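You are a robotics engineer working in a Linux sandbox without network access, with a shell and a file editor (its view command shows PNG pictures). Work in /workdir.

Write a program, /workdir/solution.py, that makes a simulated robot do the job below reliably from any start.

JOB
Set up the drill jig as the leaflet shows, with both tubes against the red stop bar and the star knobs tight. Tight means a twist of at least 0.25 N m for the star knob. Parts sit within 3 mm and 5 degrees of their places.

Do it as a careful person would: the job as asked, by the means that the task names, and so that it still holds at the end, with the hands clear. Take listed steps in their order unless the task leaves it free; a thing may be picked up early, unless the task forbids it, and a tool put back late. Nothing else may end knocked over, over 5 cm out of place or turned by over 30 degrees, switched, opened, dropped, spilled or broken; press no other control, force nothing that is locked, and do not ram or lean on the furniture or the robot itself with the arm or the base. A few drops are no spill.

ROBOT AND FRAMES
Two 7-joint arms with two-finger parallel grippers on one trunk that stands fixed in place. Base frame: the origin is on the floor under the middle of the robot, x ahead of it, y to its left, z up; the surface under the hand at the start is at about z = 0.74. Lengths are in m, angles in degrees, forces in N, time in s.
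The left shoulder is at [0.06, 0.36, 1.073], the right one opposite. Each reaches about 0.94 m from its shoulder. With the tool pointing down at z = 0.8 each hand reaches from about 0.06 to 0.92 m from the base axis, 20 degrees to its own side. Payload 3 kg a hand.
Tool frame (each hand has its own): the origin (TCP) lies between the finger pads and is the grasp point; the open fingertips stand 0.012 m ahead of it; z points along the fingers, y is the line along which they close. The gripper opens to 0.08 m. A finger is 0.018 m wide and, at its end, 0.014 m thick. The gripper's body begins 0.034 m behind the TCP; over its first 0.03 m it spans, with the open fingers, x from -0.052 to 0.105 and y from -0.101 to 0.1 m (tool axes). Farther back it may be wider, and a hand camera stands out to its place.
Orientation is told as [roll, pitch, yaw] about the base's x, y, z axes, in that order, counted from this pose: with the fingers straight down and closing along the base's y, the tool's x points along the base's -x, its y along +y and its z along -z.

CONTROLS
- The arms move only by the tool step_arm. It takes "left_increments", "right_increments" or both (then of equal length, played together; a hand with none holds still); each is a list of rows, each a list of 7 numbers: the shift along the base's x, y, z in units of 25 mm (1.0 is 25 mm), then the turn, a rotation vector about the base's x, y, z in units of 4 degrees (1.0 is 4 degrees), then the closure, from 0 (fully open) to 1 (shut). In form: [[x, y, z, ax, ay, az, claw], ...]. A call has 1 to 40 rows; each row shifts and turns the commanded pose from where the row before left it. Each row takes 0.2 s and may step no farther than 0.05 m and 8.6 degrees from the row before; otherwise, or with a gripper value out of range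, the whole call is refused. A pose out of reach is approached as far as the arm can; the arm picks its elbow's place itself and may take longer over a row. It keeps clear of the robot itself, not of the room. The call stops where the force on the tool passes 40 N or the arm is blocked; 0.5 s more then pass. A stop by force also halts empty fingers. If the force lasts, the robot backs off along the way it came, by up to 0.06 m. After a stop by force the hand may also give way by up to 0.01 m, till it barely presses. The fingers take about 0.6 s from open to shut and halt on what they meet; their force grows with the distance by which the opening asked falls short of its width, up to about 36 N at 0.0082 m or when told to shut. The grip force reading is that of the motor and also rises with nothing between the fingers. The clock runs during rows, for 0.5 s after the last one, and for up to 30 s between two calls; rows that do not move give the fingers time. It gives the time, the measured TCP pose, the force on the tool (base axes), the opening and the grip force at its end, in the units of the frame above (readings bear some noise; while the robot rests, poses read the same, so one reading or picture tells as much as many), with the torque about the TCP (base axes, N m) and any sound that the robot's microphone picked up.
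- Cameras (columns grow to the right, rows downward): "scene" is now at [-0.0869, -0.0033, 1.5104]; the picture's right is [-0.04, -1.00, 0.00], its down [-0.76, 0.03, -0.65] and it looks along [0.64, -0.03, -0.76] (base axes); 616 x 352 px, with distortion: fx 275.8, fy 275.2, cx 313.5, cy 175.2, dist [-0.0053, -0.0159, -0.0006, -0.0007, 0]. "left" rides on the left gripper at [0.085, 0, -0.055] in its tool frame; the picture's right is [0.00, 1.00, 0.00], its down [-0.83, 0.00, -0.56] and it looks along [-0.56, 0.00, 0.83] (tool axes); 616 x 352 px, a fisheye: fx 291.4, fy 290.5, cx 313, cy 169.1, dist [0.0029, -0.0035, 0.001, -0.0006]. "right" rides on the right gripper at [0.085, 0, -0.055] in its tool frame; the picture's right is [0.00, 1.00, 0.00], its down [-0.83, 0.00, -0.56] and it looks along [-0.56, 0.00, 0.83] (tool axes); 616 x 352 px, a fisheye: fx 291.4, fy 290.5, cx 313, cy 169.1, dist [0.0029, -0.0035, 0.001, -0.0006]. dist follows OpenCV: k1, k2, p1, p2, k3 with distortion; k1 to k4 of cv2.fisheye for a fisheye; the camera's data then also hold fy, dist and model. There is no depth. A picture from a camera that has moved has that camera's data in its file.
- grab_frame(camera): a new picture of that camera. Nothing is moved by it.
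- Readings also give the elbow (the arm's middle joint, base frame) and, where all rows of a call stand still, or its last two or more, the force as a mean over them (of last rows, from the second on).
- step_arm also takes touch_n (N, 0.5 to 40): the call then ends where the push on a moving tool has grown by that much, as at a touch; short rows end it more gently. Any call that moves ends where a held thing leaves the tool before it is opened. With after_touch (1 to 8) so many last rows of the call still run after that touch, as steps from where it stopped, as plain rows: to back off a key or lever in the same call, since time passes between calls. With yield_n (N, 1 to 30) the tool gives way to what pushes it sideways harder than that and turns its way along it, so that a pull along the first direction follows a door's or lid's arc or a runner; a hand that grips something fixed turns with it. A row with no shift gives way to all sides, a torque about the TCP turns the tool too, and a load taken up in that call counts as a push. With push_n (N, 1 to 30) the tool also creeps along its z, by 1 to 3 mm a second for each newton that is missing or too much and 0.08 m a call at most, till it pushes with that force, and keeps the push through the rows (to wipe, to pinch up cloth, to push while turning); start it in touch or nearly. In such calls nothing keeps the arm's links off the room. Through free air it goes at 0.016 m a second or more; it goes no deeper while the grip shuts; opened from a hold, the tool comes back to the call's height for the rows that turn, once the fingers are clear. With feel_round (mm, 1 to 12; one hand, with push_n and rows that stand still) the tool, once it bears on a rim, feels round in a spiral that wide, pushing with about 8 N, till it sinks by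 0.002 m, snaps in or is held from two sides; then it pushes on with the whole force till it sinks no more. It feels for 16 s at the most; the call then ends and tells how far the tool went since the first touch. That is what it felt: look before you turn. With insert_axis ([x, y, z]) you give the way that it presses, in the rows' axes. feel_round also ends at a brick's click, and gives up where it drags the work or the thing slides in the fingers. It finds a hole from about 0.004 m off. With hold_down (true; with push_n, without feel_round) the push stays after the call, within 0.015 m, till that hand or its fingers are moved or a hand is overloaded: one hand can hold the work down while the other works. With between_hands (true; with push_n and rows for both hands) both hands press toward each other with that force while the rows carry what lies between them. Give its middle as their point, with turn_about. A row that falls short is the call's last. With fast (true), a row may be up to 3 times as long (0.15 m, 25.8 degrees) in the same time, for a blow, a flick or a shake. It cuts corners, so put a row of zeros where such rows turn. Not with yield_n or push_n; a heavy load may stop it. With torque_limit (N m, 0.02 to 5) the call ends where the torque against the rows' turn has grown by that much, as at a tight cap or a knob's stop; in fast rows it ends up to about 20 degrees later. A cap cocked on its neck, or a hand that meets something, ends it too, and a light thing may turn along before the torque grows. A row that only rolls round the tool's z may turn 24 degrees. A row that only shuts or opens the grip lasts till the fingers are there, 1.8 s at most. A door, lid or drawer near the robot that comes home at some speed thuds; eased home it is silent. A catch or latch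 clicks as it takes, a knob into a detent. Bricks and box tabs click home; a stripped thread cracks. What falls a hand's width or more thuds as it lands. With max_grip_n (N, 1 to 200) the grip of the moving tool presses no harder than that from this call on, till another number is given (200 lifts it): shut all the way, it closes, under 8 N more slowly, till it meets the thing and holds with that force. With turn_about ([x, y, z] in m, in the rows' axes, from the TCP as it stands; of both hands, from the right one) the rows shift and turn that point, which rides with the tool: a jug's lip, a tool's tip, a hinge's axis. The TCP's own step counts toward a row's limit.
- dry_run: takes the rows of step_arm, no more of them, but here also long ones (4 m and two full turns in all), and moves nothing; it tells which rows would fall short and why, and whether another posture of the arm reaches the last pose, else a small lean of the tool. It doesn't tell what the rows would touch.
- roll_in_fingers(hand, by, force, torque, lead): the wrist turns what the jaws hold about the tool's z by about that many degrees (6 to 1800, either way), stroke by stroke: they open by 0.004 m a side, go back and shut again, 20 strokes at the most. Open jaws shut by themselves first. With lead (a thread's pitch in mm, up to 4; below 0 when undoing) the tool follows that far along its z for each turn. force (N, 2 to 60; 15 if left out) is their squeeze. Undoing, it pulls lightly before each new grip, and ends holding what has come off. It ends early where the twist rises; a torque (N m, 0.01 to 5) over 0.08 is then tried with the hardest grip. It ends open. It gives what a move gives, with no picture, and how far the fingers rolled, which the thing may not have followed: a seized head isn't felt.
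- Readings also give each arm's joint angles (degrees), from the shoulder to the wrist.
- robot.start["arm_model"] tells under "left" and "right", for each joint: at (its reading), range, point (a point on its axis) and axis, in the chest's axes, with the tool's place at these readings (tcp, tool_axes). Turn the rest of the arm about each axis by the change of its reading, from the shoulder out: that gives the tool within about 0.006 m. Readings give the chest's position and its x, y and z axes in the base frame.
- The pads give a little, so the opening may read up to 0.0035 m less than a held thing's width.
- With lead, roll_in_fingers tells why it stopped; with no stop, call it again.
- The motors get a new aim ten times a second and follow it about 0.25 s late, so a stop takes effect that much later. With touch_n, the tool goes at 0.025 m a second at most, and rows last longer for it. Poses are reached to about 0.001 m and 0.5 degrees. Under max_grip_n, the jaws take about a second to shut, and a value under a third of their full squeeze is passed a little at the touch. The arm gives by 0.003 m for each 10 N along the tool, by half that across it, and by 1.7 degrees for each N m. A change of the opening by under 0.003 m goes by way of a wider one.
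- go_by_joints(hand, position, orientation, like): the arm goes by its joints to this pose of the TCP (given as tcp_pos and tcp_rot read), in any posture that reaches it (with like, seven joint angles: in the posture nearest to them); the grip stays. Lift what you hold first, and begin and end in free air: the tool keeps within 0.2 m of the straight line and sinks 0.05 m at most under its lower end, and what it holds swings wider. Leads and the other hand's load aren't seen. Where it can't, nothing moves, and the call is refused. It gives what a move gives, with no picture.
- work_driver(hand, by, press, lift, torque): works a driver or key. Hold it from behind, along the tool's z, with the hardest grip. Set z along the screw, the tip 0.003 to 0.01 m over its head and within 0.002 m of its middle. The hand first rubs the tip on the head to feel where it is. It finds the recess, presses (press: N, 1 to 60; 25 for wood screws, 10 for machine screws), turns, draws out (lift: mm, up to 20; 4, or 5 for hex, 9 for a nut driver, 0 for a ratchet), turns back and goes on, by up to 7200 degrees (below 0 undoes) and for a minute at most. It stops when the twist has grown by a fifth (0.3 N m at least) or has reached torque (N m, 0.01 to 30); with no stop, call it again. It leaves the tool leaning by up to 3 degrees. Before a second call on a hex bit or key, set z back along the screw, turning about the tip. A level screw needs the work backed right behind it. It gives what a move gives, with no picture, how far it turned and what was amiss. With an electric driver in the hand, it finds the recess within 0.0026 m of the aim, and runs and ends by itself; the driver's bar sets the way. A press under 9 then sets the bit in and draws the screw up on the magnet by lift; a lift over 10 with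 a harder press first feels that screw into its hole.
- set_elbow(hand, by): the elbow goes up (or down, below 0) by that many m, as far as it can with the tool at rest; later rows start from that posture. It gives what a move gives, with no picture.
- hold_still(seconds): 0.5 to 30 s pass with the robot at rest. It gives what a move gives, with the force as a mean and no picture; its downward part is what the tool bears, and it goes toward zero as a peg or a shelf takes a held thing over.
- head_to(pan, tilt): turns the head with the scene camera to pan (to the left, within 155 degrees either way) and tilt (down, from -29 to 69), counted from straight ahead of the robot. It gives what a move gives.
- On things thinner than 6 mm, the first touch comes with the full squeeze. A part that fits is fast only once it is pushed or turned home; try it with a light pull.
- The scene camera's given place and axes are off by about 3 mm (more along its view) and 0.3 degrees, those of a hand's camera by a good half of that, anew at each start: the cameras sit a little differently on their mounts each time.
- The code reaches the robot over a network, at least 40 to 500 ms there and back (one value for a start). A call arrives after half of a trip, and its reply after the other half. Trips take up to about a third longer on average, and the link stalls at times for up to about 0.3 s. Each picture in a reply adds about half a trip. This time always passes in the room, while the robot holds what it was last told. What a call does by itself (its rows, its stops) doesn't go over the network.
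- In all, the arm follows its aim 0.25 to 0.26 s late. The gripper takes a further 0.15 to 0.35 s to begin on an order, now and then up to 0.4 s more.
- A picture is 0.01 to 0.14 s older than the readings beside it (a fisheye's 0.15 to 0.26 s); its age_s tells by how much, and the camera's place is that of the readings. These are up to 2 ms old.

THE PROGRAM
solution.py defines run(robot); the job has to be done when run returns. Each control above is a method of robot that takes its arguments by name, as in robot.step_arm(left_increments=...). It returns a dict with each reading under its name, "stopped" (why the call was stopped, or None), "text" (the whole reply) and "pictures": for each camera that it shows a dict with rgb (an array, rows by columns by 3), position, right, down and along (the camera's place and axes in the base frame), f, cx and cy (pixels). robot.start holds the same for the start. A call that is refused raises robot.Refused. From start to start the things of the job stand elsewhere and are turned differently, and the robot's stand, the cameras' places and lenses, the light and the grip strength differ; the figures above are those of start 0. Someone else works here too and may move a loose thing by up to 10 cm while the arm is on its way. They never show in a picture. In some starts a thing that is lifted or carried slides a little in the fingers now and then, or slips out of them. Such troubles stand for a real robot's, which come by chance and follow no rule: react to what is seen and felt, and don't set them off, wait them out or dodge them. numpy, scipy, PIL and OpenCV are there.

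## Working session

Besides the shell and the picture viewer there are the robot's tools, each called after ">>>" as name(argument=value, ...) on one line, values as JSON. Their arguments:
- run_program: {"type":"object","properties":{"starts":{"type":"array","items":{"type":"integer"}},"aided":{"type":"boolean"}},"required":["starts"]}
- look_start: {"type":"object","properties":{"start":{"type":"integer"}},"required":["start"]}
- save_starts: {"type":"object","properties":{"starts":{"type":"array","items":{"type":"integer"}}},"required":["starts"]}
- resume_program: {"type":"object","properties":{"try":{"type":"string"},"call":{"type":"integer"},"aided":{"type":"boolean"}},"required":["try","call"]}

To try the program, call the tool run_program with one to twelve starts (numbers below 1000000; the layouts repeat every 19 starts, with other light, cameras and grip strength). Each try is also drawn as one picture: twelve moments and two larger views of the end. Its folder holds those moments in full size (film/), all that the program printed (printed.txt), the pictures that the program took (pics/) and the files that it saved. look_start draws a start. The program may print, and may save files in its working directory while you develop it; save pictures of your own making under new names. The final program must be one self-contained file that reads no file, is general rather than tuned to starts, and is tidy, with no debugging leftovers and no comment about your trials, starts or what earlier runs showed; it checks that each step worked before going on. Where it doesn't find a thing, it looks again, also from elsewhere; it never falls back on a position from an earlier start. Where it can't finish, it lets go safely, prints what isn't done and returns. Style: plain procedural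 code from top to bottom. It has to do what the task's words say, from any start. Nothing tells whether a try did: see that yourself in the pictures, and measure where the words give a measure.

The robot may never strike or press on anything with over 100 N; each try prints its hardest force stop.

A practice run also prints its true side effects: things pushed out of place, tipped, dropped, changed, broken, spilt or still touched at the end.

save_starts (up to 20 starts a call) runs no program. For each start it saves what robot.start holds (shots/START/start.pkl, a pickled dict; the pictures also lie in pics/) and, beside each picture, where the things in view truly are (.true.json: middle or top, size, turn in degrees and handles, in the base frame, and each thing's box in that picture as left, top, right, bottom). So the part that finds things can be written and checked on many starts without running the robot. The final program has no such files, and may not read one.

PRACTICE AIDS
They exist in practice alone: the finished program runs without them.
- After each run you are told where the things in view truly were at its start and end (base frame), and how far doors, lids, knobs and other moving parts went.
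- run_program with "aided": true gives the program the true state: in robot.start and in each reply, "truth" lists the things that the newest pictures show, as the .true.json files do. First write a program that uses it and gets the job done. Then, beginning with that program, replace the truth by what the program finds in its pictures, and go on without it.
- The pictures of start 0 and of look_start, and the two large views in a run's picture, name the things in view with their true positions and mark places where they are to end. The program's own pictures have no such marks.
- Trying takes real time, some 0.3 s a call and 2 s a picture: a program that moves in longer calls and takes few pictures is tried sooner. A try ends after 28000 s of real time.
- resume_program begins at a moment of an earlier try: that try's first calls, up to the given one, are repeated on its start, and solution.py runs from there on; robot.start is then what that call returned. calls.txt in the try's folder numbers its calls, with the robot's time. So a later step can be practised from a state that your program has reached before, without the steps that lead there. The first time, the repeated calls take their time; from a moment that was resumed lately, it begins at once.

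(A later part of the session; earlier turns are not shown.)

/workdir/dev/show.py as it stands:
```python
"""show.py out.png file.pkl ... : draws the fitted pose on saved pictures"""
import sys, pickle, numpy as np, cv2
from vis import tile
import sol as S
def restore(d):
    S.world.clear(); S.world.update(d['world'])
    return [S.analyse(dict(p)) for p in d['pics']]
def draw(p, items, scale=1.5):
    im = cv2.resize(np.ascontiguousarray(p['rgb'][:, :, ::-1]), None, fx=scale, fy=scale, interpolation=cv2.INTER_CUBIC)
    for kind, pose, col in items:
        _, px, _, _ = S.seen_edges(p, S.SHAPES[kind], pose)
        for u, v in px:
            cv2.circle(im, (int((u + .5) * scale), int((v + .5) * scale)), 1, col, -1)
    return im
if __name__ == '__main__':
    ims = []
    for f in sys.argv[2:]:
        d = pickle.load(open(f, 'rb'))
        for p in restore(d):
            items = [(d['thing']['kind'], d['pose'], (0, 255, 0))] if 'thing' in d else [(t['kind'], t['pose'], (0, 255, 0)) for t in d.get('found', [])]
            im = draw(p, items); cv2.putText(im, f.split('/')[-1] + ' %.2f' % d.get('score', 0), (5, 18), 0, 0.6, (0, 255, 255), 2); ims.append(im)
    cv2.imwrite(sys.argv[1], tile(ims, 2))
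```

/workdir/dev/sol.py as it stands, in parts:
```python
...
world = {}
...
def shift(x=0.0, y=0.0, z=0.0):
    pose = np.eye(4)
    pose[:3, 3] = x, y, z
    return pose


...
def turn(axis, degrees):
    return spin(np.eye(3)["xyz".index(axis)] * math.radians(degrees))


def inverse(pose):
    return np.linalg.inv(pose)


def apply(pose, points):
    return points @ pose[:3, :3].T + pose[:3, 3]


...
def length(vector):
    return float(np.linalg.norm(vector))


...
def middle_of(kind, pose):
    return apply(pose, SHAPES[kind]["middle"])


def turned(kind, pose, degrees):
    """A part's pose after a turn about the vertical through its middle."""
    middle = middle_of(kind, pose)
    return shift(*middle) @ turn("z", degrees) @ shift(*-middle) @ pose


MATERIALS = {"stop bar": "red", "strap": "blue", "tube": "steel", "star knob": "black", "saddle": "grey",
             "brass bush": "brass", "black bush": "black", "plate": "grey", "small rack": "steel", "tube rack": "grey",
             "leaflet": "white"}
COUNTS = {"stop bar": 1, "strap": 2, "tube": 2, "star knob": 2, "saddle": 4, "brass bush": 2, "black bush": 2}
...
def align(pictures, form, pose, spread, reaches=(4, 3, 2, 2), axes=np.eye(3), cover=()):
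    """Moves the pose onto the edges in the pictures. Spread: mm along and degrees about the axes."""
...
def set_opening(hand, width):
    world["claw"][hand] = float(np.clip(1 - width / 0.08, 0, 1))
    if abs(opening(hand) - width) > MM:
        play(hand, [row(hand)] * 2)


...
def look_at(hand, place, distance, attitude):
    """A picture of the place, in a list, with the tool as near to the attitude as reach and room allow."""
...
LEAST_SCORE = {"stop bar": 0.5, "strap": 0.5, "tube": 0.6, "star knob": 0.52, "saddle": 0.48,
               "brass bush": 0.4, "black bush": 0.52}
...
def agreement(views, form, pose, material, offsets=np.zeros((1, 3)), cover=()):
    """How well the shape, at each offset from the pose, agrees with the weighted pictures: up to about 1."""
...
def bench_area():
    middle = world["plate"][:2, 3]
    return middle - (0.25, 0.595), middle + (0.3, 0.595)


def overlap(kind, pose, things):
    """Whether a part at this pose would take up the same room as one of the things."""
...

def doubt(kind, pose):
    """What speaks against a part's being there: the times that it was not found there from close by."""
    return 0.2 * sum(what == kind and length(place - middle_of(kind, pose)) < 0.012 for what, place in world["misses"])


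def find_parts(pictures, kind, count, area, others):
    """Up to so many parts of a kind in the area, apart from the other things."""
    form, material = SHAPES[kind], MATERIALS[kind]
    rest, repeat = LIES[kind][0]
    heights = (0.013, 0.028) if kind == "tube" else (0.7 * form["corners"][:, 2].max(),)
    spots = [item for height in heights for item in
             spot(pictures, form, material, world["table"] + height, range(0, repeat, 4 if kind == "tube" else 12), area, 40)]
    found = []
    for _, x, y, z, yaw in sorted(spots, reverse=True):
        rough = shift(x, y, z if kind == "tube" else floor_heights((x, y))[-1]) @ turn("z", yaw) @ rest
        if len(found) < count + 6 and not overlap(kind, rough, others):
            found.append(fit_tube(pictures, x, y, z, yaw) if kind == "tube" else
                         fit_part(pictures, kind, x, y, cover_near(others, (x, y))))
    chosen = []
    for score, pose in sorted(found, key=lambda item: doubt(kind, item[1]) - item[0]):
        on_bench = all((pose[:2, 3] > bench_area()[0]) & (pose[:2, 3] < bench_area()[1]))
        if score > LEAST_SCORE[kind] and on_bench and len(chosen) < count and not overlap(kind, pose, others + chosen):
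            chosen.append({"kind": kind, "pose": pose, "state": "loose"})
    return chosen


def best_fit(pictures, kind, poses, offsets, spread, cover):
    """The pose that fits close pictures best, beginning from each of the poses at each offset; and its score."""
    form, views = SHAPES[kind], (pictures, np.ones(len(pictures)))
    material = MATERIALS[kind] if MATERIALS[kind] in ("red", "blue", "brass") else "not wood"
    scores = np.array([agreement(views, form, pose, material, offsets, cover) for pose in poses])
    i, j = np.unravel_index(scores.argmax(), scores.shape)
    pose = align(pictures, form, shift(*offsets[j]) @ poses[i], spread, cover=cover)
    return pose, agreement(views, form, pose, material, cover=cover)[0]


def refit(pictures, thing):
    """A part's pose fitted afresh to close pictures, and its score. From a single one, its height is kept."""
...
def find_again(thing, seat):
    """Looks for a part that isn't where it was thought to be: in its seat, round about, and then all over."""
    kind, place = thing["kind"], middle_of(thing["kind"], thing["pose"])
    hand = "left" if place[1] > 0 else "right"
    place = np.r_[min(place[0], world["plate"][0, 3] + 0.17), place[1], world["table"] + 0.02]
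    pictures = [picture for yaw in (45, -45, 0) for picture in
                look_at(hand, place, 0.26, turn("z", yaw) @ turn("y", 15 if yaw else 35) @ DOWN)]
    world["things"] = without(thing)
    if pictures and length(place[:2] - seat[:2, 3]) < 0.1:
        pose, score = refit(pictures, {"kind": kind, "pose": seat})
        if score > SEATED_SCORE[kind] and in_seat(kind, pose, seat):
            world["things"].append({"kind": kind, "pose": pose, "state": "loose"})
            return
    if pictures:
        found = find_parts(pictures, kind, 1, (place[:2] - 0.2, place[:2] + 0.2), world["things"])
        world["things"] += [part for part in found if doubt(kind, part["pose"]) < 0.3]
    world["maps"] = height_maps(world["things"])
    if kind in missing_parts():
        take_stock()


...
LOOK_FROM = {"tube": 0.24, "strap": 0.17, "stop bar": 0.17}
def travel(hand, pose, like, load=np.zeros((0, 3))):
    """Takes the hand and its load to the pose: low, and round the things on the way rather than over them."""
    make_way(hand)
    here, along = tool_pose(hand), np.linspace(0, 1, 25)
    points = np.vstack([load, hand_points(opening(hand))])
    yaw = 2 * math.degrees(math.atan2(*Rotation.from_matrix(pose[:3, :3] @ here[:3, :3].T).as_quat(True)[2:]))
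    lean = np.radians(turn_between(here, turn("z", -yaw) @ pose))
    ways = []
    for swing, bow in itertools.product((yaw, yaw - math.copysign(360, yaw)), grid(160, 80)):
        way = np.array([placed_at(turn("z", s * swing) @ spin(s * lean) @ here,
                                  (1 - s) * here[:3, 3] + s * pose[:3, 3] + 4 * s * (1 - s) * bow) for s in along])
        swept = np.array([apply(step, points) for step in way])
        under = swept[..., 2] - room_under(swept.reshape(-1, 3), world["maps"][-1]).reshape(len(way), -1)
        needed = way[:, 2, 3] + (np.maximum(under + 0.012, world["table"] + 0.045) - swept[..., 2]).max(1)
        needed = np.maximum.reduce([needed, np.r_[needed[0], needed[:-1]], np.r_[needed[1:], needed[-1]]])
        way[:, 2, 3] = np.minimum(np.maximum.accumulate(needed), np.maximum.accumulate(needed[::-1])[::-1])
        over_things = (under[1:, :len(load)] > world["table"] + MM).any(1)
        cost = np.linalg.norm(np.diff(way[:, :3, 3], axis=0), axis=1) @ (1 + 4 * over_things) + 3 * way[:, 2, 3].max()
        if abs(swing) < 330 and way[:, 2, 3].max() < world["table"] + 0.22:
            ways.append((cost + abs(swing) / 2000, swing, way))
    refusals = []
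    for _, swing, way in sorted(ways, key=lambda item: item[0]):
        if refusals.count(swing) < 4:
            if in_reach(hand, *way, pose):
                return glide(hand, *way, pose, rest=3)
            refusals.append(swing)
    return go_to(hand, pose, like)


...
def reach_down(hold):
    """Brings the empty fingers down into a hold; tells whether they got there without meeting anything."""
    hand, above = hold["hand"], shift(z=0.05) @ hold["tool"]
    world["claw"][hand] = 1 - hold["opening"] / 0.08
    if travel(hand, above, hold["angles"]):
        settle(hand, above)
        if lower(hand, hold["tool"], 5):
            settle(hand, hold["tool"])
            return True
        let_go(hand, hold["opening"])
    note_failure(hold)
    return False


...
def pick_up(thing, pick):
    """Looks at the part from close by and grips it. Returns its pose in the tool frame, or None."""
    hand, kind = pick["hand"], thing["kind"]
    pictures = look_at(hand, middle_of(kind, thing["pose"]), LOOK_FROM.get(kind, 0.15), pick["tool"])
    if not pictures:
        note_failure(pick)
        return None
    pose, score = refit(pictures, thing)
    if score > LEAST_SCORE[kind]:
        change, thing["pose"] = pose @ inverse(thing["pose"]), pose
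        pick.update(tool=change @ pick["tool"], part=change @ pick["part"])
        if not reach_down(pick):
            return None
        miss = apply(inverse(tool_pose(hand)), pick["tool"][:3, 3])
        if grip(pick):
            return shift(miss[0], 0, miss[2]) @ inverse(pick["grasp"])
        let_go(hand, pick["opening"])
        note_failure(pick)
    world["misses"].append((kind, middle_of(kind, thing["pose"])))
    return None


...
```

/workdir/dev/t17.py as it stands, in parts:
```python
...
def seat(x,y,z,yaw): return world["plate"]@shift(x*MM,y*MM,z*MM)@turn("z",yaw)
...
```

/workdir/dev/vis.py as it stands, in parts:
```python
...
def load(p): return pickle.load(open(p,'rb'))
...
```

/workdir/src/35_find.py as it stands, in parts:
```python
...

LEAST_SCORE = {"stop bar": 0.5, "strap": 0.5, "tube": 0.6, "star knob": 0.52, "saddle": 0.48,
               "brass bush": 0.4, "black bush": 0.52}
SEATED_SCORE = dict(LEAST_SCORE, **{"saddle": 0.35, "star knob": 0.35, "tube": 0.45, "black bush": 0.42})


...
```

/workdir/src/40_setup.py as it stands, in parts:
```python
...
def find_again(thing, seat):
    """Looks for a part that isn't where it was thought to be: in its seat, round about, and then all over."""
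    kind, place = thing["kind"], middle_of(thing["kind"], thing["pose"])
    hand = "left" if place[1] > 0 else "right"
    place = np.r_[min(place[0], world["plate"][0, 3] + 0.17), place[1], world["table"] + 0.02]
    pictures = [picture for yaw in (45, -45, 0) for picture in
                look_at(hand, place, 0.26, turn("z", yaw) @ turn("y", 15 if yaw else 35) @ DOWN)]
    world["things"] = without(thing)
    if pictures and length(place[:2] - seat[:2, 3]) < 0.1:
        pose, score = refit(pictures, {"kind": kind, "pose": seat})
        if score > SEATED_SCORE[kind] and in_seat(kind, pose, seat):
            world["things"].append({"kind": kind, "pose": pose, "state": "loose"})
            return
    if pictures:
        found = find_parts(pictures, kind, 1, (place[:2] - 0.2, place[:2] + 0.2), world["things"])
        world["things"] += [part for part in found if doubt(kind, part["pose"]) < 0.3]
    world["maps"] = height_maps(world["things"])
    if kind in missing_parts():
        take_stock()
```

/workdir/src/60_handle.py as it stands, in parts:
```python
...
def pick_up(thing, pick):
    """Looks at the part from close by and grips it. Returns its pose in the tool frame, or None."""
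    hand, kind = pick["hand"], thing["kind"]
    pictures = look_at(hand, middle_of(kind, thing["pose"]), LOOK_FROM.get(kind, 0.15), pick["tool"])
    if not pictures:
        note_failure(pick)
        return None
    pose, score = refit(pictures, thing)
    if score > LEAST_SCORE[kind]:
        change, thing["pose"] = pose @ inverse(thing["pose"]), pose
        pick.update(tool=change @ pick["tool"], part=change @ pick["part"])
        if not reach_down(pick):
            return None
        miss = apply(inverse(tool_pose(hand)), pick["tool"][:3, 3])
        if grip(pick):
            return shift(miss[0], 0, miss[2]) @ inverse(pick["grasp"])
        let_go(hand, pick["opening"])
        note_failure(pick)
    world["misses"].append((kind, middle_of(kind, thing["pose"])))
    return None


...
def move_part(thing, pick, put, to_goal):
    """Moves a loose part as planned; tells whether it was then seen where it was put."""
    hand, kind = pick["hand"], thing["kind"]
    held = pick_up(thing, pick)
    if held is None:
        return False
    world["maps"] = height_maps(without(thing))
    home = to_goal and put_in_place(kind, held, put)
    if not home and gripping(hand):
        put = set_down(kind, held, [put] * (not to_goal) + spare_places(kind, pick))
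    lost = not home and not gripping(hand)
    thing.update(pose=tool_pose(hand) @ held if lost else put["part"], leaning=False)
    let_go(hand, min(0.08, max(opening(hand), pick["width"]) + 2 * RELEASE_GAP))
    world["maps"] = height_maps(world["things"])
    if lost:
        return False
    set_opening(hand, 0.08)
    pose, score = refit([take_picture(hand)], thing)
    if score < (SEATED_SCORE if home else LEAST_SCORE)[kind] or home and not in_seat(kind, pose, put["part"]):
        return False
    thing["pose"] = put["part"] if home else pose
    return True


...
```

View /workdir/my/s1.png

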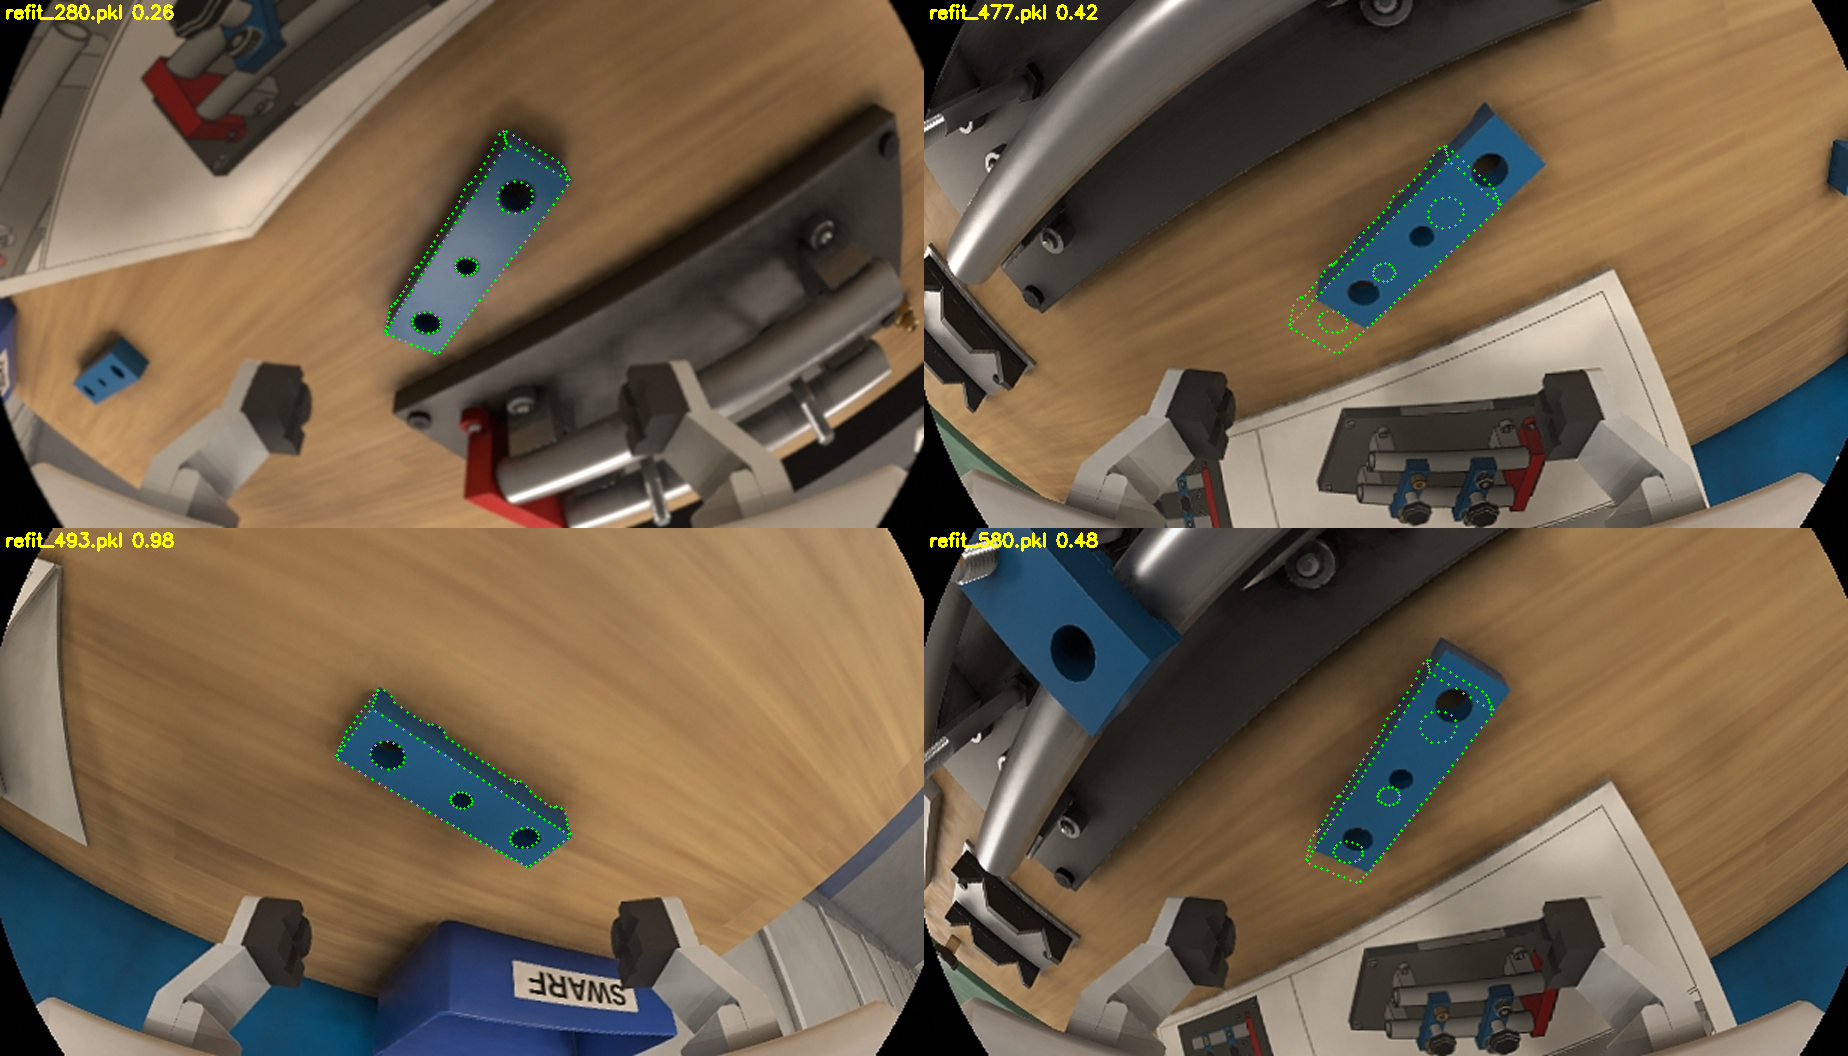

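```bash
cd /workdir && python3 - <<'EOF'
import re
def sub(path, old, new):
    s = open(path).read()
    assert s.count(old) == 1, (path, old, s.count(old))
    open(path, 'w').write(s.replace(old, new))
sub('src/60_handle.py', '''    world["claw"][hand] = 1 - hold["opening"] / 0.08
    if travel(''', '''    set_opening(hand, hold["opening"])
    if travel(''')
sub('src/60_handle.py', '''        needed = np.maximum.reduce([needed, np.r_[needed[0], needed[:-1]], np.r_[needed[1:], needed[-1]]])
''', '''        needed = np.maximum.reduce([needed, np.r_[needed[0], needed[:-1]], np.r_[needed[1:], needed[-1]]])
        needed = needed.clip(min(here[2, 3], pose[2, 3]))
''')
sub('src/60_handle.py', '''    pictures = look_at(hand, middle_of(kind, thing["pose"]), LOOK_FROM.get(kind, 0.15), pick["tool"])
''', '''    attitude = turn("z", 50 * misses_at(kind, thing["pose"])) @ pick["tool"]
    pictures = look_at(hand, middle_of(kind, thing["pose"]), LOOK_FROM.get(kind, 0.15), attitude)
''')
sub('src/35_find.py', '''def doubt(kind, pose):
    """What speaks against a part's being there: the times that it was not found there from close by."""
    return 0.2 * sum(what == kind and length(place - middle_of(kind, pose)) < 0.012 for what, place in world["misses"])
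''', '''def misses_at(kind, pose):
    """How often such a part was not found at this place from close by."""
    return sum(what == kind and length(place - middle_of(kind, pose)) < 0.012 for what, place in world["misses"])
''')
sub('src/35_find.py', '''    for score, pose in sorted(found, key=lambda item: doubt(kind, item[1]) - item[0]):
        on_bench = all((pose[:2, 3] > bench_area()[0]) & (pose[:2, 3] < bench_area()[1]))
        if score > LEAST_SCORE[kind] and on_bench and len(chosen) < count and not overlap(kind, pose, others + chosen):
            chosen.append({"kind": kind, "pose": pose, "state": "loose"})
    return chosen
''', '''    for score, pose in sorted(found, key=lambda item: -item[0]):
        on_bench = all((pose[:2, 3] > bench_area()[0]) & (pose[:2, 3] < bench_area()[1]))
        if score > LEAST_SCORE[kind] and on_bench and not overlap(kind, pose, others + chosen):
            chosen.append({"kind": kind, "pose": pose, "state": "loose", "score": score - 0.2 * misses_at(kind, pose)})
    return sorted(chosen, key=lambda part: -part["score"])[:count]
''')
sub('src/40_setup.py', '''if doubt(kind, part["pose"]) < 0.3]''', '''if misses_at(kind, part["pose"]) < 2]''')
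sub('src/35_find.py', '''    material = MATERIALS[kind] if MATERIALS[kind] in ("red", "blue", "brass") else "not wood"
    scores = np.array([agreement(views, form, pose, material, offsets, cover) for pose in poses])
    i, j = np.unravel_index(scores.argmax(), scores.shape)
    pose = align(pictures, form, shift(*offsets[j]) @ poses[i], spread, cover=cover)
    return pose, agreement(views, form, pose, material, cover=cover)[0]
''', '''    # A sheen can take the colour out of a face, so whatever isn't the bench's wood will do as well.
    materials = ("not wood", MATERIALS[kind])
    scores = np.max([[agreement(views, form, pose, material, offsets, cover) for pose in poses] for material in materials], 0)
    i, j = np.unravel_index(scores.argmax(), scores.shape)
    pose = align(pictures, form, shift(*offsets[j]) @ poses[i], spread, cover=cover)
    return pose, max(agreement(views, form, pose, material, cover=cover)[0] for material in materials)
''')
EOF
dev/build.sh dev/trace.py && cat > dev/t20.py <<'EOF'
"""re-scores saved refits with the present code"""
import sys, glob, pickle, numpy as np
import sol as S
from show import restore
for f in sorted(sum([glob.glob(a) for a in sys.argv[1:]], [])):
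    d = pickle.load(open(f, 'rb')); pics = restore(d)
    th = d['thing']
    for t in S.world['things']:
        if t['kind'] == th['kind'] and np.allclose(t['pose'], th['pose']): th = t
    pose, score = S.refit(pics, th)
    print(f[8:], th['kind'], len(pics), 'old %.2f new %.2f' % (d['score'], score), 'shift', np.round((pose[:3,3]-d['pose'][:3,3])*1000,1), 'z %.0f' % (pose[2,3]*1000))
EOF
cd dev && OMP_NUM_THREADS=1 python3 t20.py '../runs/017_*/refit_*.pkl' | awk '{print}' | cut -c1-110
```

```text
017_start38/refit_097.pkl saddle 1 old 0.91 new 0.92 shift [-0. -0.  0.] z 740
017_start38/refit_121.pkl saddle 1 old 0.63 new 0.63 shift [0. 0. 0.] z 756
017_start38/refit_126.pkl saddle 1 old 0.77 new 0.80 shift [-0. -0. -0.] z 740
017_start38/refit_150.pkl saddle 1 old 0.62 new 0.62 shift [0. 0. 0.] z 756
017_start38/refit_154.pkl saddle 1 old 0.87 new 0.90 shift [0. 0. 0.] z 740
017_start38/refit_176.pkl saddle 1 old 0.55 new 0.55 shift [0. 0. 0.] z 756
017_start38/refit_180.pkl saddle 1 old 0.85 new 0.88 shift [0. 0. 0.] z 740
017_start38/refit_196.pkl saddle 1 old 0.61 new 0.61 shift [0. 0. 0.] z 756
017_start38/refit_200.pkl stop bar 1 old 1.03 new 1.03 shift [0. 0. 0.] z 740
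017_start38/refit_217.pkl stop bar 1 old 1.03 new 1.03 shift [0. 0. 0.] z 756
017_start38/refit_222.pkl tube 1 old 0.93 new 0.95 shift [0. 0. 0.] z 754
017_start38/refit_243.pkl tube 1 old 0.71 new 0.89 shift [0. 0. 0.] z 790
017_start38/refit_262.pkl tube 3 old 0.24 new 0.24 shift [0. 0. 0.] z 791
017_start38/refit_268.pkl tube 1 old 0.77 new 0.82 shift [-0. -0.  0.] z 773
017_start38/refit_287.pkl tube 1 old 0.71 new 0.89 shift [0. 0. 0.] z 790
017_start38/refit_304.pkl tube 3 old 0.77 new 0.95 shift [0. 0. 0.] z 792
017_start38/refit_362.pkl tube 1 old 0.94 new 0.99 shift [0. 0. 0.] z 753
017_start38/refit_383.pkl tube 1 old 0.72 new 0.86 shift [-0. -3. -0.] z 790
017_start38/refit_394.pkl strap 1 old 0.85 new 1.05 shift [0. 0. 0.] z 740
017_start38/refit_419.pkl strap 1 old 1.05 new 1.05 shift [0. 0. 0.] z 799
017_start38/refit_423.pkl strap 1 old 1.00 new 1.08 shift [0. 0. 0.] z 740
017_start38/refit_444.pkl strap 1 old 1.05 new 1.05 shift [0. 0. 0.] z 799
017_start38/refit_450.pkl strap 1 old 0.99 new 0.99 shift [0. 0. 0.] z 799
017_start38/refit_454.pkl black bush 1 old 0.66 new 0.72 shift [0. 0. 0.] z 740
017_start38/refit_474.pkl black bush 1 old 0.71 new 0.87 shift [-0.  0. -0.] z 803
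017_start38/refit_478.pkl strap 1 old 0.95 new 0.95 shift [0. 0. 0.] z 799
017_start38/refit_482.pkl black bush 1 old 0.77 new 0.81 shift [0. 0. 0.] z 749
017_start38/refit_502.pkl black bush 1 old 0.75 new 0.81 shift [0. 0. 0.] z 749
017_start38/refit_506.pkl strap 1 old 0.94 new 0.94 shift [0. 0. 0.] z 799
017_start38/refit_510.pkl black bush 1 old 0.75 new 0.82 shift [ 0.  -0.1  0. ] z 749
017_start38/refit_532.pkl black bush 1 old 0.71 new 0.71 shift [0. 0. 0.] z 803
017_start38/refit_536.pkl strap 1 old 1.01 new 1.01 shift [0. 0. 0.] z 799
017_start38/refit_540.pkl brass bush 1 old 0.85 new 0.85 shift [0. 0. 0.] z 740
017_start38/refit_559.pkl brass bush 1 old 0.55 new 0.55 shift [0. 0. 0.] z 803
017_start38/refit_563.pkl strap 1 old 0.99 new 0.99 shift [0. 0. 0.] z 799
017_start38/refit_567.pkl brass bush 1 old 0.89 new 0.89 shift [0. 0. 0.] z 740
017_start38/refit_588.pkl brass bush 1 old 0.76 new 0.76 shift [0. 0. 0.] z 803
017_start38/refit_592.pkl strap 1 old 0.89 new 0.89 shift [0. 0. 0.] z 799
017_start38/refit_596.pkl star knob 1 old 0.83 new 0.83 shift [0. 0. 0.] z 740
017_start38/refit_616.pkl star knob 1 old 0.59 new 0.68 shift [ 0.7 -0.6 -0. ] z 815
017_start38/refit_632.pkl star knob 1 old 0.80 new 0.80 shift [0. 0. 0.] z 740
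017_start38/refit_652.pkl star knob 1 old 0.63 new 0.71 shift [ 0. -0. -0.] z 815
017_start50/refit_095.pkl saddle 1 old 0.83 new 0.84 shift [0. 0. 0.] z 740
017_start50/refit_111.pkl saddle 1 old 0.65 new 0.65 shift [0. 0. 0.] z 756
017_start50/refit_115.pkl saddle 1 old 0.83 new 0.87 shift [0. 0. 0.] z 740
017_start50/refit_134.pkl saddle 1 old 0.63 new 0.63 shift [0. 0. 0.] z 756
017_start50/refit_138.pkl saddle 1 old 0.84 new 0.87 shift [0. 0. 0.] z 740
017_start50/refit_163.pkl saddle 1 old 0.55 new 0.55 shift [0. 0. 0.] z 756
017_start50/refit_168.pkl saddle 1 old 0.76 new 0.76 shift [0. 0. 0.] z 740
017_start50/refit_186.pkl saddle 1 old 0.53 new 0.53 shift [0. 0. 0.] z 756
017_start50/refit_191.pkl stop bar 1 old 1.03 new 1.03 shift [0. 0. 0.] z 740
017_start50/refit_209.pkl stop bar 1 old 1.03 new 1.03 shift [0. 0. 0.] z 756
017_start50/refit_214.pkl tube 1 old 0.77 new 0.83 shift [ 0. -0.  0.] z 772
017_start50/refit_236.pkl tube 1 old 0.66 new 0.80 shift [0. 0. 0.] z 790
017_start50/refit_249.pkl tube 1 old 0.75 new 0.81 shift [0. 0. 0.] z 771
017_start50/refit_266.pkl tube 1 old 0.61 new 0.75 shift [0.  6.9 0. ] z 790
017_start50/refit_280.pkl strap 1 old 0.26 new 0.97 shift [ 0.4 -0.8  0. ] z 740
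017_start50/refit_298.pkl strap 1 old 0.26 new 0.97 shift [ 0.  -0.1  0. ] z 740
017_start50/refit_357.pkl strap 1 old 0.25 new 0.97 shift [ 0.1 -0.2 -0. ] z 740
017_start50/refit_460.pkl strap 1 old 0.26 new 0.96 shift [ 0.4 -0.8 -0. ] z 740
017_start50/refit_477.pkl strap 1 old 0.42 new 0.53 shift [ 0.3 -0.8  0. ] z 740
017_start50/refit_493.pkl strap 1 old 0.98 new 1.05 shift [0. 0. 0.] z 740
017_start50/refit_512.pkl strap 1 old 0.90 new 1.07 shift [0. 0. 0.] z 740
017_start50/refit_517.pkl strap 1 old 0.81 new 1.04 shift [-0.  0. -0.] z 740
017_start50/refit_534.pkl strap 1 old 0.89 new 0.89 shift [0. 0. 0.] z 799
017_start50/refit_580.pkl strap 1 old 0.48 new 0.65 shift [-0.1  0.3  0. ] z 740
017_start50/refit_638.pkl strap 1 old 0.25 new 0.97 shift [ 0.2 -0.4  0. ] z 740
017_start50/refit_697.pkl strap 1 old 0.22 new 0.97 shift [ 0.  -0.1  0. ] z 740
017_start50/refit_800.pkl strap 1 old 0.27 new 0.96 shift [ 0.6 -1.2  0. ] z 740
017_start50/refit_859.pkl strap 1 old 0.26 new 0.97 shift [ 0.2 -0.5  0. ] z 740
017_start50/refit_918.pkl strap 1 old 0.25 new 0.95 shift [ 0.4 -0.8  0. ] z 740
```

```bash
cd /workdir && ls -d runs/* | tr '\n' ' '; ls runs/*/refit_*.pkl | cut -d/ -f2 | uniq -c | tr '\n' ' '; cat > dev/t21.py <<'EOF'
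"""scores of right and wrong refits after made-up nudges"""
import sys, glob, pickle, numpy as np, collections
import sol as S
from show import restore
rng = np.random.default_rng(0)
res = collections.defaultdict(lambda: ([], []))
for f in sorted(sum([glob.glob(a) for a in sys.argv[1:]], [])):
    d = pickle.load(open(f, 'rb'))
    if len(d['pics']) > 1 or 'thing' not in d: continue
    d['world'].setdefault('misses', [])
    pics = restore(d); th = d['thing']; kind = th['kind']
    for t in S.world['things']:
        if t['kind'] == kind and np.allclose(t['pose'], th['pose']): th = t
    pose, score = S.refit(pics, th)
    if d['score'] < 0.5: continue
    seated = np.abs(S.apply(S.inverse(S.world['plate']), pose[:3, 3])[:2] / (0.08, 0.145)).max() < 1
    key = (kind, 'seated' if seated else 'loose')
    res[key][0].append(score)
    for _ in range(6):
        a = rng.uniform(0, 6.28); r = rng.uniform(5, 30) / 1000
        th['pose'] = S.shift(r * np.cos(a), r * np.sin(a)) @ S.turned(kind, pose, rng.normal() * 12)
        p, s = S.refit(pics, th)
        if S.length(p[:3, 3] - pose[:3, 3]) > 0.0025: res[key][1].append(s)
for key in sorted(res):
    good, bad = (np.sort(v) for v in res[key])
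    print(key, 'good n%d' % len(good), np.round(good[:5], 2), 'bad n%d' % len(bad), np.round(bad[-6:], 2), 'p90 %.2f' % np.percentile(bad, 90))
EOF
cd dev && OMP_NUM_THREADS=1 python3 t21.py '../runs/01[5-7]_*/refit_*.pkl'
```

```text
runs/002_start3 runs/003_start3 runs/004_start3 runs/005_start3 runs/006_start3 runs/007_start3 runs/008_start3 runs/009_start3 runs/010_start0 runs/010_start1 runs/010_start2 runs/010_start3 runs/011_start10 runs/011_start2 runs/011_start4 runs/011_start5 runs/011_start6 runs/011_start7 runs/011_start8 runs/011_start9 runs/012_start11 runs/012_start12 runs/012_start13 runs/012_start14 runs/012_start15 runs/012_start16 runs/012_start17 runs/012_start18 runs/013_start7 runs/014_start7 runs/015_start7 runs/015_start9 runs/016_start20 runs/016_start22 runs/016_start24 runs/016_start25 runs/016_start29 runs/016_start30 runs/016_start33 runs/016_start37 runs/017_start38 runs/017_start50      42 017_start38      29 017_start50 ('black bush', 'loose') good n4 [0.72 0.81 0.81 0.82] bad n22 [0.2  0.22 0.23 0.24 0.26 0.27] p90 0.24
('black bush', 'seated') good n2 [0.71 0.87] bad n9 [0.27 0.27 0.34 0.4  0.41 0.42] p90 0.41
('brass bush', 'loose') good n2 [0.85 0.89] bad n9 [0.01 0.02 0.1  0.13 0.24 0.28] p90 0.25
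('brass bush', 'seated') good n2 [0.55 0.76] bad n12 [0.3  0.31 0.32 0.34 0.34 0.36] p90 0.34
('saddle', 'loose') good n8 [0.76 0.8  0.84 0.87 0.87] bad n43 [0.32 0.34 0.39 0.41 0.43 0.48] p90 0.33
('saddle', 'seated') good n8 [0.53 0.55 0.55 0.61 0.62] bad n41 [0.33 0.34 0.34 0.34 0.37 0.42] p90 0.34
('star knob', 'loose') good n2 [0.8  0.83] bad n11 [0.11 0.17 0.2  0.25 0.41 0.48] p90 0.41
('star knob', 'seated') good n2 [0.68 0.71] bad n10 [0.26 0.28 0.28 0.3  0.31 0.37] p90 0.31
('stop bar', 'loose') good n2 [1.03 1.03] bad n9 [0.23 0.27 0.29 0.29 0.59 0.61] p90 0.59
('stop bar', 'seated') good n2 [1.03 1.03] bad n11 [0.35 0.37 0.44 0.49 0.5  0.51] p90 0.50
('strap', 'loose') good n5 [1.04 1.05 1.05 1.07 1.08] bad n21 [0.48 0.53 0.56 0.57 0.67 0.7 ] p90 0.57
('strap', 'seated') good n9 [0.89 0.89 0.94 0.95 0.99] bad n50 [0.61 0.62 0.63 0.63 0.69 0.69] p90 0.62
('tube', 'loose') good n5 [0.81 0.82 0.83 0.95 0.99] bad n25 [0.53 0.56 0.59 0.6  0.61 0.68] p90 0.60
('tube', 'seated') good n5 [0.75 0.8  0.86 0.89 0.89] bad n30 [0.64 0.65 0.66 0.68 0.86 0.87] p90 0.66
```

```bash
cd /workdir && cat > dev/ed.py <<'EOF'
def sub(path, old, new):
    path = '/workdir/src/' + path if not path.startswith('/') else path
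    s = open(path).read()
    assert s.count(old) == 1, (path, old, s.count(old))
    open(path, 'w').write(s.replace(old, new))
EOF
cd dev && python3 - <<'EOF'
from ed import sub
sub('35_find.py', '''LEAST_SCORE = {"stop bar": 0.5, "strap": 0.5, "tube": 0.6, "star knob": 0.52, "saddle": 0.48,
               "brass bush": 0.4, "black bush": 0.52}
SEATED_SCORE = dict(LEAST_SCORE, **{"saddle": 0.35, "star knob": 0.35, "tube": 0.45, "black bush": 0.42})
''', '''# How well a part's shape has to agree with pictures from afar, from close by, and in its seat.
FAR_SCORE, CLOSE_SCORE, SEATED_SCORE = (dict(zip(COUNTS, scores)) for scores in (
    (0.5, 0.5, 0.6, 0.52, 0.48, 0.4, 0.52),
    (0.75, 0.78, 0.7, 0.56, 0.56, 0.45, 0.5),
    (0.7, 0.75, 0.55, 0.46, 0.42, 0.42, 0.48)))
''')
sub('35_find.py', 'score > LEAST_SCORE[kind] and on_bench', 'score > FAR_SCORE[kind] and on_bench')
sub('40_setup.py', 'if score > SEATED_SCORE[kind] and', 'if score > 0.9 * SEATED_SCORE[kind] and')
sub('60_handle.py', '''    attitude = turn("z", 50 * misses_at(kind, thing["pose"])) @ pick["tool"]
''', '''    misses = misses_at(kind, thing["pose"])
    attitude = turn("z", 50 * misses) @ pick["tool"]
''')
sub('60_handle.py', 'if score > LEAST_SCORE[kind]:', 'if score > CLOSE_SCORE[kind] * max(1 - 0.15 * misses, 0.7):')
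sub('60_handle.py', '(SEATED_SCORE if home else LEAST_SCORE)', '(SEATED_SCORE if home else CLOSE_SCORE)')
EOF
grep -n "^COUNTS" ../src/*.py; ./build.sh dev/trace.py
```

```text
../src/10_geometry.py:225:COUNTS = {"stop bar": 1, "strap": 2, "tube": 2, "star knob": 2, "saddle": 4, "brass bush": 2, "black bush": 2}
```

>>> run_program(starts=[21,41,23,44,27,31], aided=true)

```text
start 21: the program ran to its end; ended at 1396 s after 582 calls; force stops 0; side effects: none; picture: runs/018_start21/film.png
truly, at the start (base frame, m): tube saddle middle [0.62, 0.05, 0.755], turned -30.0 degrees; tube saddle middle [0.557, -0.062, 0.755], turned 8.0 degrees; tube saddle middle [0.719, 0.467, 0.755], turned 154.0 degrees; tube saddle middle [0.639, 0.265, 0.755], turned 169.0 degrees; stop bar middle [0.765, 0.216, 0.762], turned 97.0 degrees; undrilled tube middle [0.79, -0.3, 0.77], turned -90.0 degrees; undrilled tube middle [0.85, -0.3, 0.77], turned -90.0 degrees; clamp strap middle [0.849, 0.301, 0.748], turned -84.0 degrees; drill bush middle [0.607, 0.126, 0.751], turned 66.0 degrees; drill bush middle [0.693, -0.436, 0.751], turned -100.0 degrees; clamp strap middle [0.726, 0.358, 0.748], turned -32.0 degrees; drill bush middle [0.918, -0.178, 0.751], turned -147.0 degrees; drill bush middle [0.736, -0.425, 0.751], turned 148.0 degrees; star knob middle [0.639, -0.066, 0.758], turned -154.0 degrees; star knob middle [0.581, -0.331, 0.758], turned 0.0 degrees
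truly, at the end (base frame, m): tube saddle middle [0.736, -0.08, 0.771], turned -90.0 degrees; tube saddle middle [0.804, -0.08, 0.771], turned -90.0 degrees; tube saddle middle [0.804, 0.08, 0.771], turned 90.0 degrees; tube saddle middle [0.736, 0.08, 0.771], turned 90.0 degrees; stop bar middle [0.77, 0.11, 0.779], turned -90.0 degrees; undrilled tube middle [0.804, 0.002, 0.79], turned -90.0 degrees; undrilled tube middle [0.736, 0.002, 0.79], turned -90.0 degrees; clamp strap middle [0.77, -0.042, 0.806], turned -89.0 degrees; drill bush middle [0.735, 0.041, 0.815], turned -82.0 degrees; drill bush middle [0.804, 0.042, 0.815], turned 125.0 degrees; clamp strap middle [0.77, 0.042, 0.806], turned 91.0 degrees; drill bush middle [0.737, -0.042, 0.815], turned 152.0 degrees; drill bush middle [0.805, -0.041, 0.815], turned -180.0 degrees; star knob middle [0.77, 0.042, 0.833], turned 118.0 degrees; star knob middle [0.77, -0.042, 0.833], turned -3.0 degrees

start 41: the program ran to its end; ended at 1741 s after 909 calls; force stops 1, the hardest at 40 N; side effects: none; picture: runs/018_start41/film.png
truly, at the start (base frame, m): tube saddle middle [0.34, 0.2, 0.755], turned -180.0 degrees; tube saddle middle [0.449, 0.465, 0.755], turned 62.0 degrees; tube saddle middle [0.276, 0.353, 0.755], turned 37.0 degrees; tube saddle middle [0.438, 0.259, 0.755], turned 46.0 degrees; stop bar middle [0.617, 0.186, 0.762], turned -161.0 degrees; undrilled tube middle [0.49, -0.25, 0.77], turned -90.0 degrees; undrilled tube middle [0.55, -0.25, 0.77], turned -90.0 degrees; clamp strap middle [0.357, 0.377, 0.748], turned 168.0 degrees; drill bush middle [0.616, 0.038, 0.751], turned -170.0 degrees; drill bush middle [0.316, -0.021, 0.751], turned -114.0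 degrees; clamp strap middle [0.57, 0.391, 0.748], turned 177.0 degrees; drill bush middle [0.365, 0.069, 0.751], turned 112.0 degrees; drill bush middle [0.294, 0.048, 0.751], turned -5.0 degrees; star knob middle [0.304, -0.253, 0.758], turned 9.0 degrees; star knob middle [0.284, -0.36, 0.758], turned -10.0 degrees; supply carton middle [0.825, -0.41, 0.79], turned -94.0 degrees
truly, at the end (base frame, m): tube saddle middle [0.436, 0.13, 0.771], turned 90.0 degrees; tube saddle middle [0.504, -0.03, 0.771], turned 90.0 degrees; tube saddle middle [0.436, -0.03, 0.771], turned -90.0 degrees; tube saddle middle [0.504, 0.13, 0.771], turned -90.0 degrees; stop bar middle [0.47, 0.16, 0.779], turned 90.0 degrees; undrilled tube middle [0.436, 0.052, 0.79], turned -90.0 degrees; undrilled tube middle [0.504, 0.052, 0.79], turned -90.0 degrees; clamp strap middle [0.47, 0.008, 0.807], turned -89.0 degrees; drill bush middle [0.436, 0.093, 0.815], turned -36.0 degrees; drill bush middle [0.505, 0.092, 0.815], turned -143.0 degrees; clamp strap middle [0.471, 0.092, 0.807], turned 90.0 degrees; drill bush middle [0.505, 0.009, 0.815], turned -110.0 degrees; drill bush middle [0.436, 0.008, 0.815], turned 112.0 degrees; star knob middle [0.47, 0.092, 0.833], turned 11.0 degrees; star knob middle [0.572, -0.152, 0.758], turned 111.0 degrees
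Not done: the star knob at (0, -42) mm on the plate.

start 23: the program ran to its end; ended at 1491 s after 545 calls; force stops 1, the hardest at 40 N; side effects: none; picture: runs/018_start23/film.png
truly, at the start (base frame, m): tube saddle middle [0.715, 0.019, 0.755], turned 170.0 degrees; tube saddle middle [0.436, -0.057, 0.755], turned -95.0 degrees; tube saddle middle [0.526, 0.204, 0.755], turned -49.0 degrees; tube saddle middle [0.45, 0.437, 0.755], turned 171.0 degrees; stop bar middle [0.459, 0.106, 0.762], turned 129.0 degrees; undrilled tube middle [0.64, -0.3, 0.77], turned -90.0 degrees; undrilled tube middle [0.781, -0.341, 0.752], turned -75.0 degrees; clamp strap middle [0.715, 0.484, 0.748], turned -50.0 degrees; drill bush middle [0.585, -0.418, 0.751], turned -122.0 degrees; drill bush middle [0.418, -0.166, 0.751], turned -128.0 degrees; clamp strap middle [0.459, 0.329, 0.748], turned -43.0 degrees; drill bush middle [0.632, -0.171, 0.749], turned 179.0 degrees; drill bush middle [0.607, -0.217, 0.749], turned -90.0 degrees; star knob middle [0.499, -0.25, 0.763], turned -90.0 degrees; star knob middle [0.5, -0.352, 0.763], turned -91.0 degrees
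truly, at the end (base frame, m): tube saddle middle [0.586, -0.08, 0.771], turned 90.0 degrees; tube saddle middle [0.654, 0.08, 0.771], turned 90.0 degrees; tube saddle middle [0.654, -0.08, 0.771], turned 90.0 degrees; tube saddle middle [0.586, 0.08, 0.771], turned 90.0 degrees; stop bar middle [0.62, 0.11, 0.779], turned -90.0 degrees; undrilled tube middle [0.586, 0.002, 0.79], turned -90.0 degrees; undrilled tube middle [0.654, 0.002, 0.79], turned -90.0 degrees; clamp strap middle [0.621, 0.043, 0.806], turned -89.0 degrees; drill bush middle [0.655, 0.044, 0.815], turned -38.0 degrees; drill bush middle [0.586, 0.042, 0.815], turned 142.0 degrees; clamp strap middle [0.621, -0.042, 0.806], turned 92.0 degrees; drill bush middle [0.654, -0.041, 0.815], turned -20.0 degrees; drill bush middle [0.587, -0.044, 0.815], turned 72.0 degrees; star knob middle [0.62, 0.042, 0.833], turned -59.0 degrees; star knob middle [0.62, -0.042, 0.833], turned -57.0 degrees

start 44: the program ran to its end; ended at 615 s after 284 calls; force stops 0; side effects: none; picture: runs/018_start44/film.png
truly, at the start (base frame, m): tube saddle middle [0.48, 0.487, 0.755], turned -105.0 degrees; tube saddle middle [0.561, 0.46, 0.755], turned 145.0 degrees; tube saddle middle [0.54, 0.578, 0.755], turned -74.0 degrees; tube saddle middle [0.576, 0.346, 0.755], turned -98.0 degrees; stop bar middle [0.727, 0.324, 0.762], turned 90.0 degrees; undrilled tube middle [0.69, -0.15, 0.77], turned -90.0 degrees; undrilled tube middle [0.75, -0.15, 0.77], turned -90.0 degrees; clamp strap middle [0.65, 0.554, 0.748], turned -117.0 degrees; drill bush middle [0.575, 0.224, 0.751], turned 123.0 degrees; drill bush middle [0.567, -0.025, 0.749], turned 34.0 degrees; clamp strap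 middle [0.766, 0.399, 0.748], turned 133.0 degrees; drill bush middle [0.579, 0.09, 0.751], turned 98.0 degrees; drill bush middle [0.457, 0.058, 0.751], turned -35.0 degrees; star knob middle [0.512, 0.011, 0.758], turned 16.0 degrees; star knob middle [0.475, -0.14, 0.758], turned -62.0 degrees
truly, at the end (base frame, m): tube saddle middle [0.488, 0.355, 0.752], turned -141.0 degrees; tube saddle middle [0.636, 0.231, 0.771], turned -90.0 degrees; tube saddle middle [0.704, 0.23, 0.771], turned -90.0 degrees; tube saddle middle [0.704, 0.071, 0.771], turned -90.0 degrees; stop bar middle [0.727, 0.324, 0.762], turned 90.0 degrees; undrilled tube middle [0.69, -0.15, 0.77], turned -90.0 degrees; undrilled tube middle [0.75, -0.15, 0.77], turned -90.0 degrees; clamp strap middle [0.65, 0.554, 0.748], turned -117.0 degrees; drill bush middle [0.575, 0.224, 0.751], turned 123.0 degrees; drill bush middle [0.567, -0.025, 0.749], turned 34.0 degrees; clamp strap middle [0.766, 0.399, 0.748], turned 133.0 degrees; drill bush middle [0.579, 0.09, 0.751], turned 98.0 degrees; drill bush middle [0.457, 0.058, 0.751], turned -35.0 degrees; star knob middle [0.512, 0.011, 0.758], turned 16.0 degrees; star knob middle [0.475, -0.14, 0.758], turned -62.0 degrees
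Not done: the saddle at (-34, -80) mm on the plate.
Not done: the stop bar at (0, 108.5) mm on the plate.
Not done: the tube at (34, 1) mm on the plate.
Not done: the tube at (-34, 1) mm on the plate.
Not done: the strap at (0, 42) mm on the plate.
Not done: the strap at (0, -42) mm on the plate.
Not done: the black bush at (34, 42) mm on the plate.
Not done: the black bush at (-34, 42) mm on the plate.
Not done: the brass bush at (34, -42) mm on the plate.
Not done: the brass bush at (-34, -42) mm on the plate.
Not done: the star knob at (0, 42) mm on the plate.
Not done: the star knob at (0, -42) mm on the plate.

start 27: the program ran to its end; ended at 1477 s after 620 calls; force stops 0; side effects: none; picture: runs/018_start27/film.png
truly, at the start (base frame, m): tube saddle middle [0.28, 0.138, 0.755], turned -106.0 degrees; tube saddle middle [0.392, 0.43, 0.755], turned 51.0 degrees; tube saddle middle [0.299, 0.518, 0.755], turned -23.0 degrees; tube saddle middle [0.269, 0.25, 0.755], turned 156.0 degrees; stop bar middle [0.453, 0.238, 0.762], turned -96.0 degrees; undrilled tube middle [0.398, -0.254, 0.766], turned -89.0 degrees; undrilled tube middle [0.55, -0.25, 0.77], turned -90.0 degrees; clamp strap middle [0.392, 0.336, 0.748], turned -30.0 degrees; drill bush middle [0.36, -0.011, 0.751], turned 87.0 degrees; drill bush middle [0.654, -0.234, 0.751], turned 172.0 degrees; clamp strap middle [0.615, 0.12, 0.748], turned 171.0 degrees; drill bush middle [0.335, 0.06, 0.751], turned 54.0 degrees; drill bush middle [0.61, -0.007, 0.751], turned 95.0 degrees; star knob middle [0.305, -0.107, 0.758], turned 5.0 degrees; star knob middle [0.274, -0.22, 0.758], turned -127.0 degrees; leaflet middle [0.782, 0.068, 0.873], turned -84.0 degrees
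truly, at the end (base frame, m): tube saddle middle [0.504, -0.03, 0.771], turned -90.0 degrees; tube saddle middle [0.504, 0.13, 0.771], turned -90.0 degrees; tube saddle middle [0.436, 0.13, 0.771], turned 90.0 degrees; tube saddle middle [0.436, -0.03, 0.771], turned 90.0 degrees; stop bar middle [0.47, 0.16, 0.779], turned -90.0 degrees; undrilled tube middle [0.436, 0.052, 0.79], turned -90.0 degrees; undrilled tube middle [0.504, 0.052, 0.79], turned -90.0 degrees; clamp strap middle [0.469, 0.093, 0.807], turned -90.0 degrees; drill bush middle [0.435, 0.093, 0.815], turned -49.0 degrees; drill bush middle [0.503, 0.093, 0.815], turned 67.0 degrees; clamp strap middle [0.469, 0.009, 0.807], turned 90.0 degrees; drill bush middle [0.504, 0.009, 0.815], turned -81.0 degrees; drill bush middle [0.436, 0.009, 0.815], turned 125.0 degrees; star knob middle [0.47, 0.092, 0.833], turned -106.0 degrees; star knob middle [0.47, 0.008, 0.833], turned 41.0 degrees

start 31: the program ran to its end; ended at 1490 s after 610 calls; force stops 0; side effects: none; picture: runs/018_start31/film.png
truly, at the start (base frame, m): tube saddle middle [0.513, 0.313, 0.755], turned -144.0 degrees; tube saddle middle [0.596, 0.332, 0.755], turned 87.0 degrees; tube saddle middle [0.376, -0.042, 0.755], turned -80.0 degrees; tube saddle middle [0.381, 0.214, 0.755], turned 5.0 degrees; stop bar middle [0.669, 0.19, 0.762], turned 89.0 degrees; undrilled tube middle [0.59, -0.3, 0.77], turned -90.0 degrees; undrilled tube middle [0.65, -0.3, 0.77], turned -90.0 degrees; clamp strap middle [0.702, 0.054, 0.748], turned -158.0 degrees; drill bush middle [0.515, -0.486, 0.751], turned -172.0 degrees; drill bush middle [0.438, -0.407, 0.749], turned -176.0 degrees; clamp strap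 middle [0.777, 0.32, 0.748], turned -9.0 degrees; drill bush middle [0.419, 0.002, 0.751], turned -76.0 degrees; drill bush middle [0.47, -0.159, 0.751], turned -108.0 degrees; star knob middle [0.449, -0.25, 0.763], turned -90.0 degrees; star knob middle [0.574, -0.496, 0.758], turned -105.0 degrees; leaflet middle [0.871, -0.083, 0.873], turned -87.0 degrees
truly, at the end (base frame, m): tube saddle middle [0.604, -0.08, 0.771], turned -90.0 degrees; tube saddle middle [0.536, 0.08, 0.771], turned 90.0 degrees; tube saddle middle [0.536, -0.08, 0.771], turned 90.0 degrees; tube saddle middle [0.604, 0.08, 0.771], turned -90.0 degrees; stop bar middle [0.57, 0.11, 0.779], turned 90.0 degrees; undrilled tube middle [0.536, 0.002, 0.79], turned -90.0 degrees; undrilled tube middle [0.604, 0.002, 0.79], turned -90.0 degrees; clamp strap middle [0.571, 0.042, 0.807], turned 90.0 degrees; drill bush middle [0.605, 0.042, 0.815], turned -157.0 degrees; drill bush middle [0.537, 0.043, 0.815], turned 113.0 degrees; clamp strap middle [0.571, -0.041, 0.807], turned -90.0 degrees; drill bush middle [0.605, -0.041, 0.815], turned -69.0 degrees; drill bush middle [0.536, -0.042, 0.815], turned 113.0 degrees; star knob middle [0.57, 0.042, 0.833], turned -96.0 degrees; star knob middle [0.57, -0.042, 0.833], turned 115.0 degrees
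```

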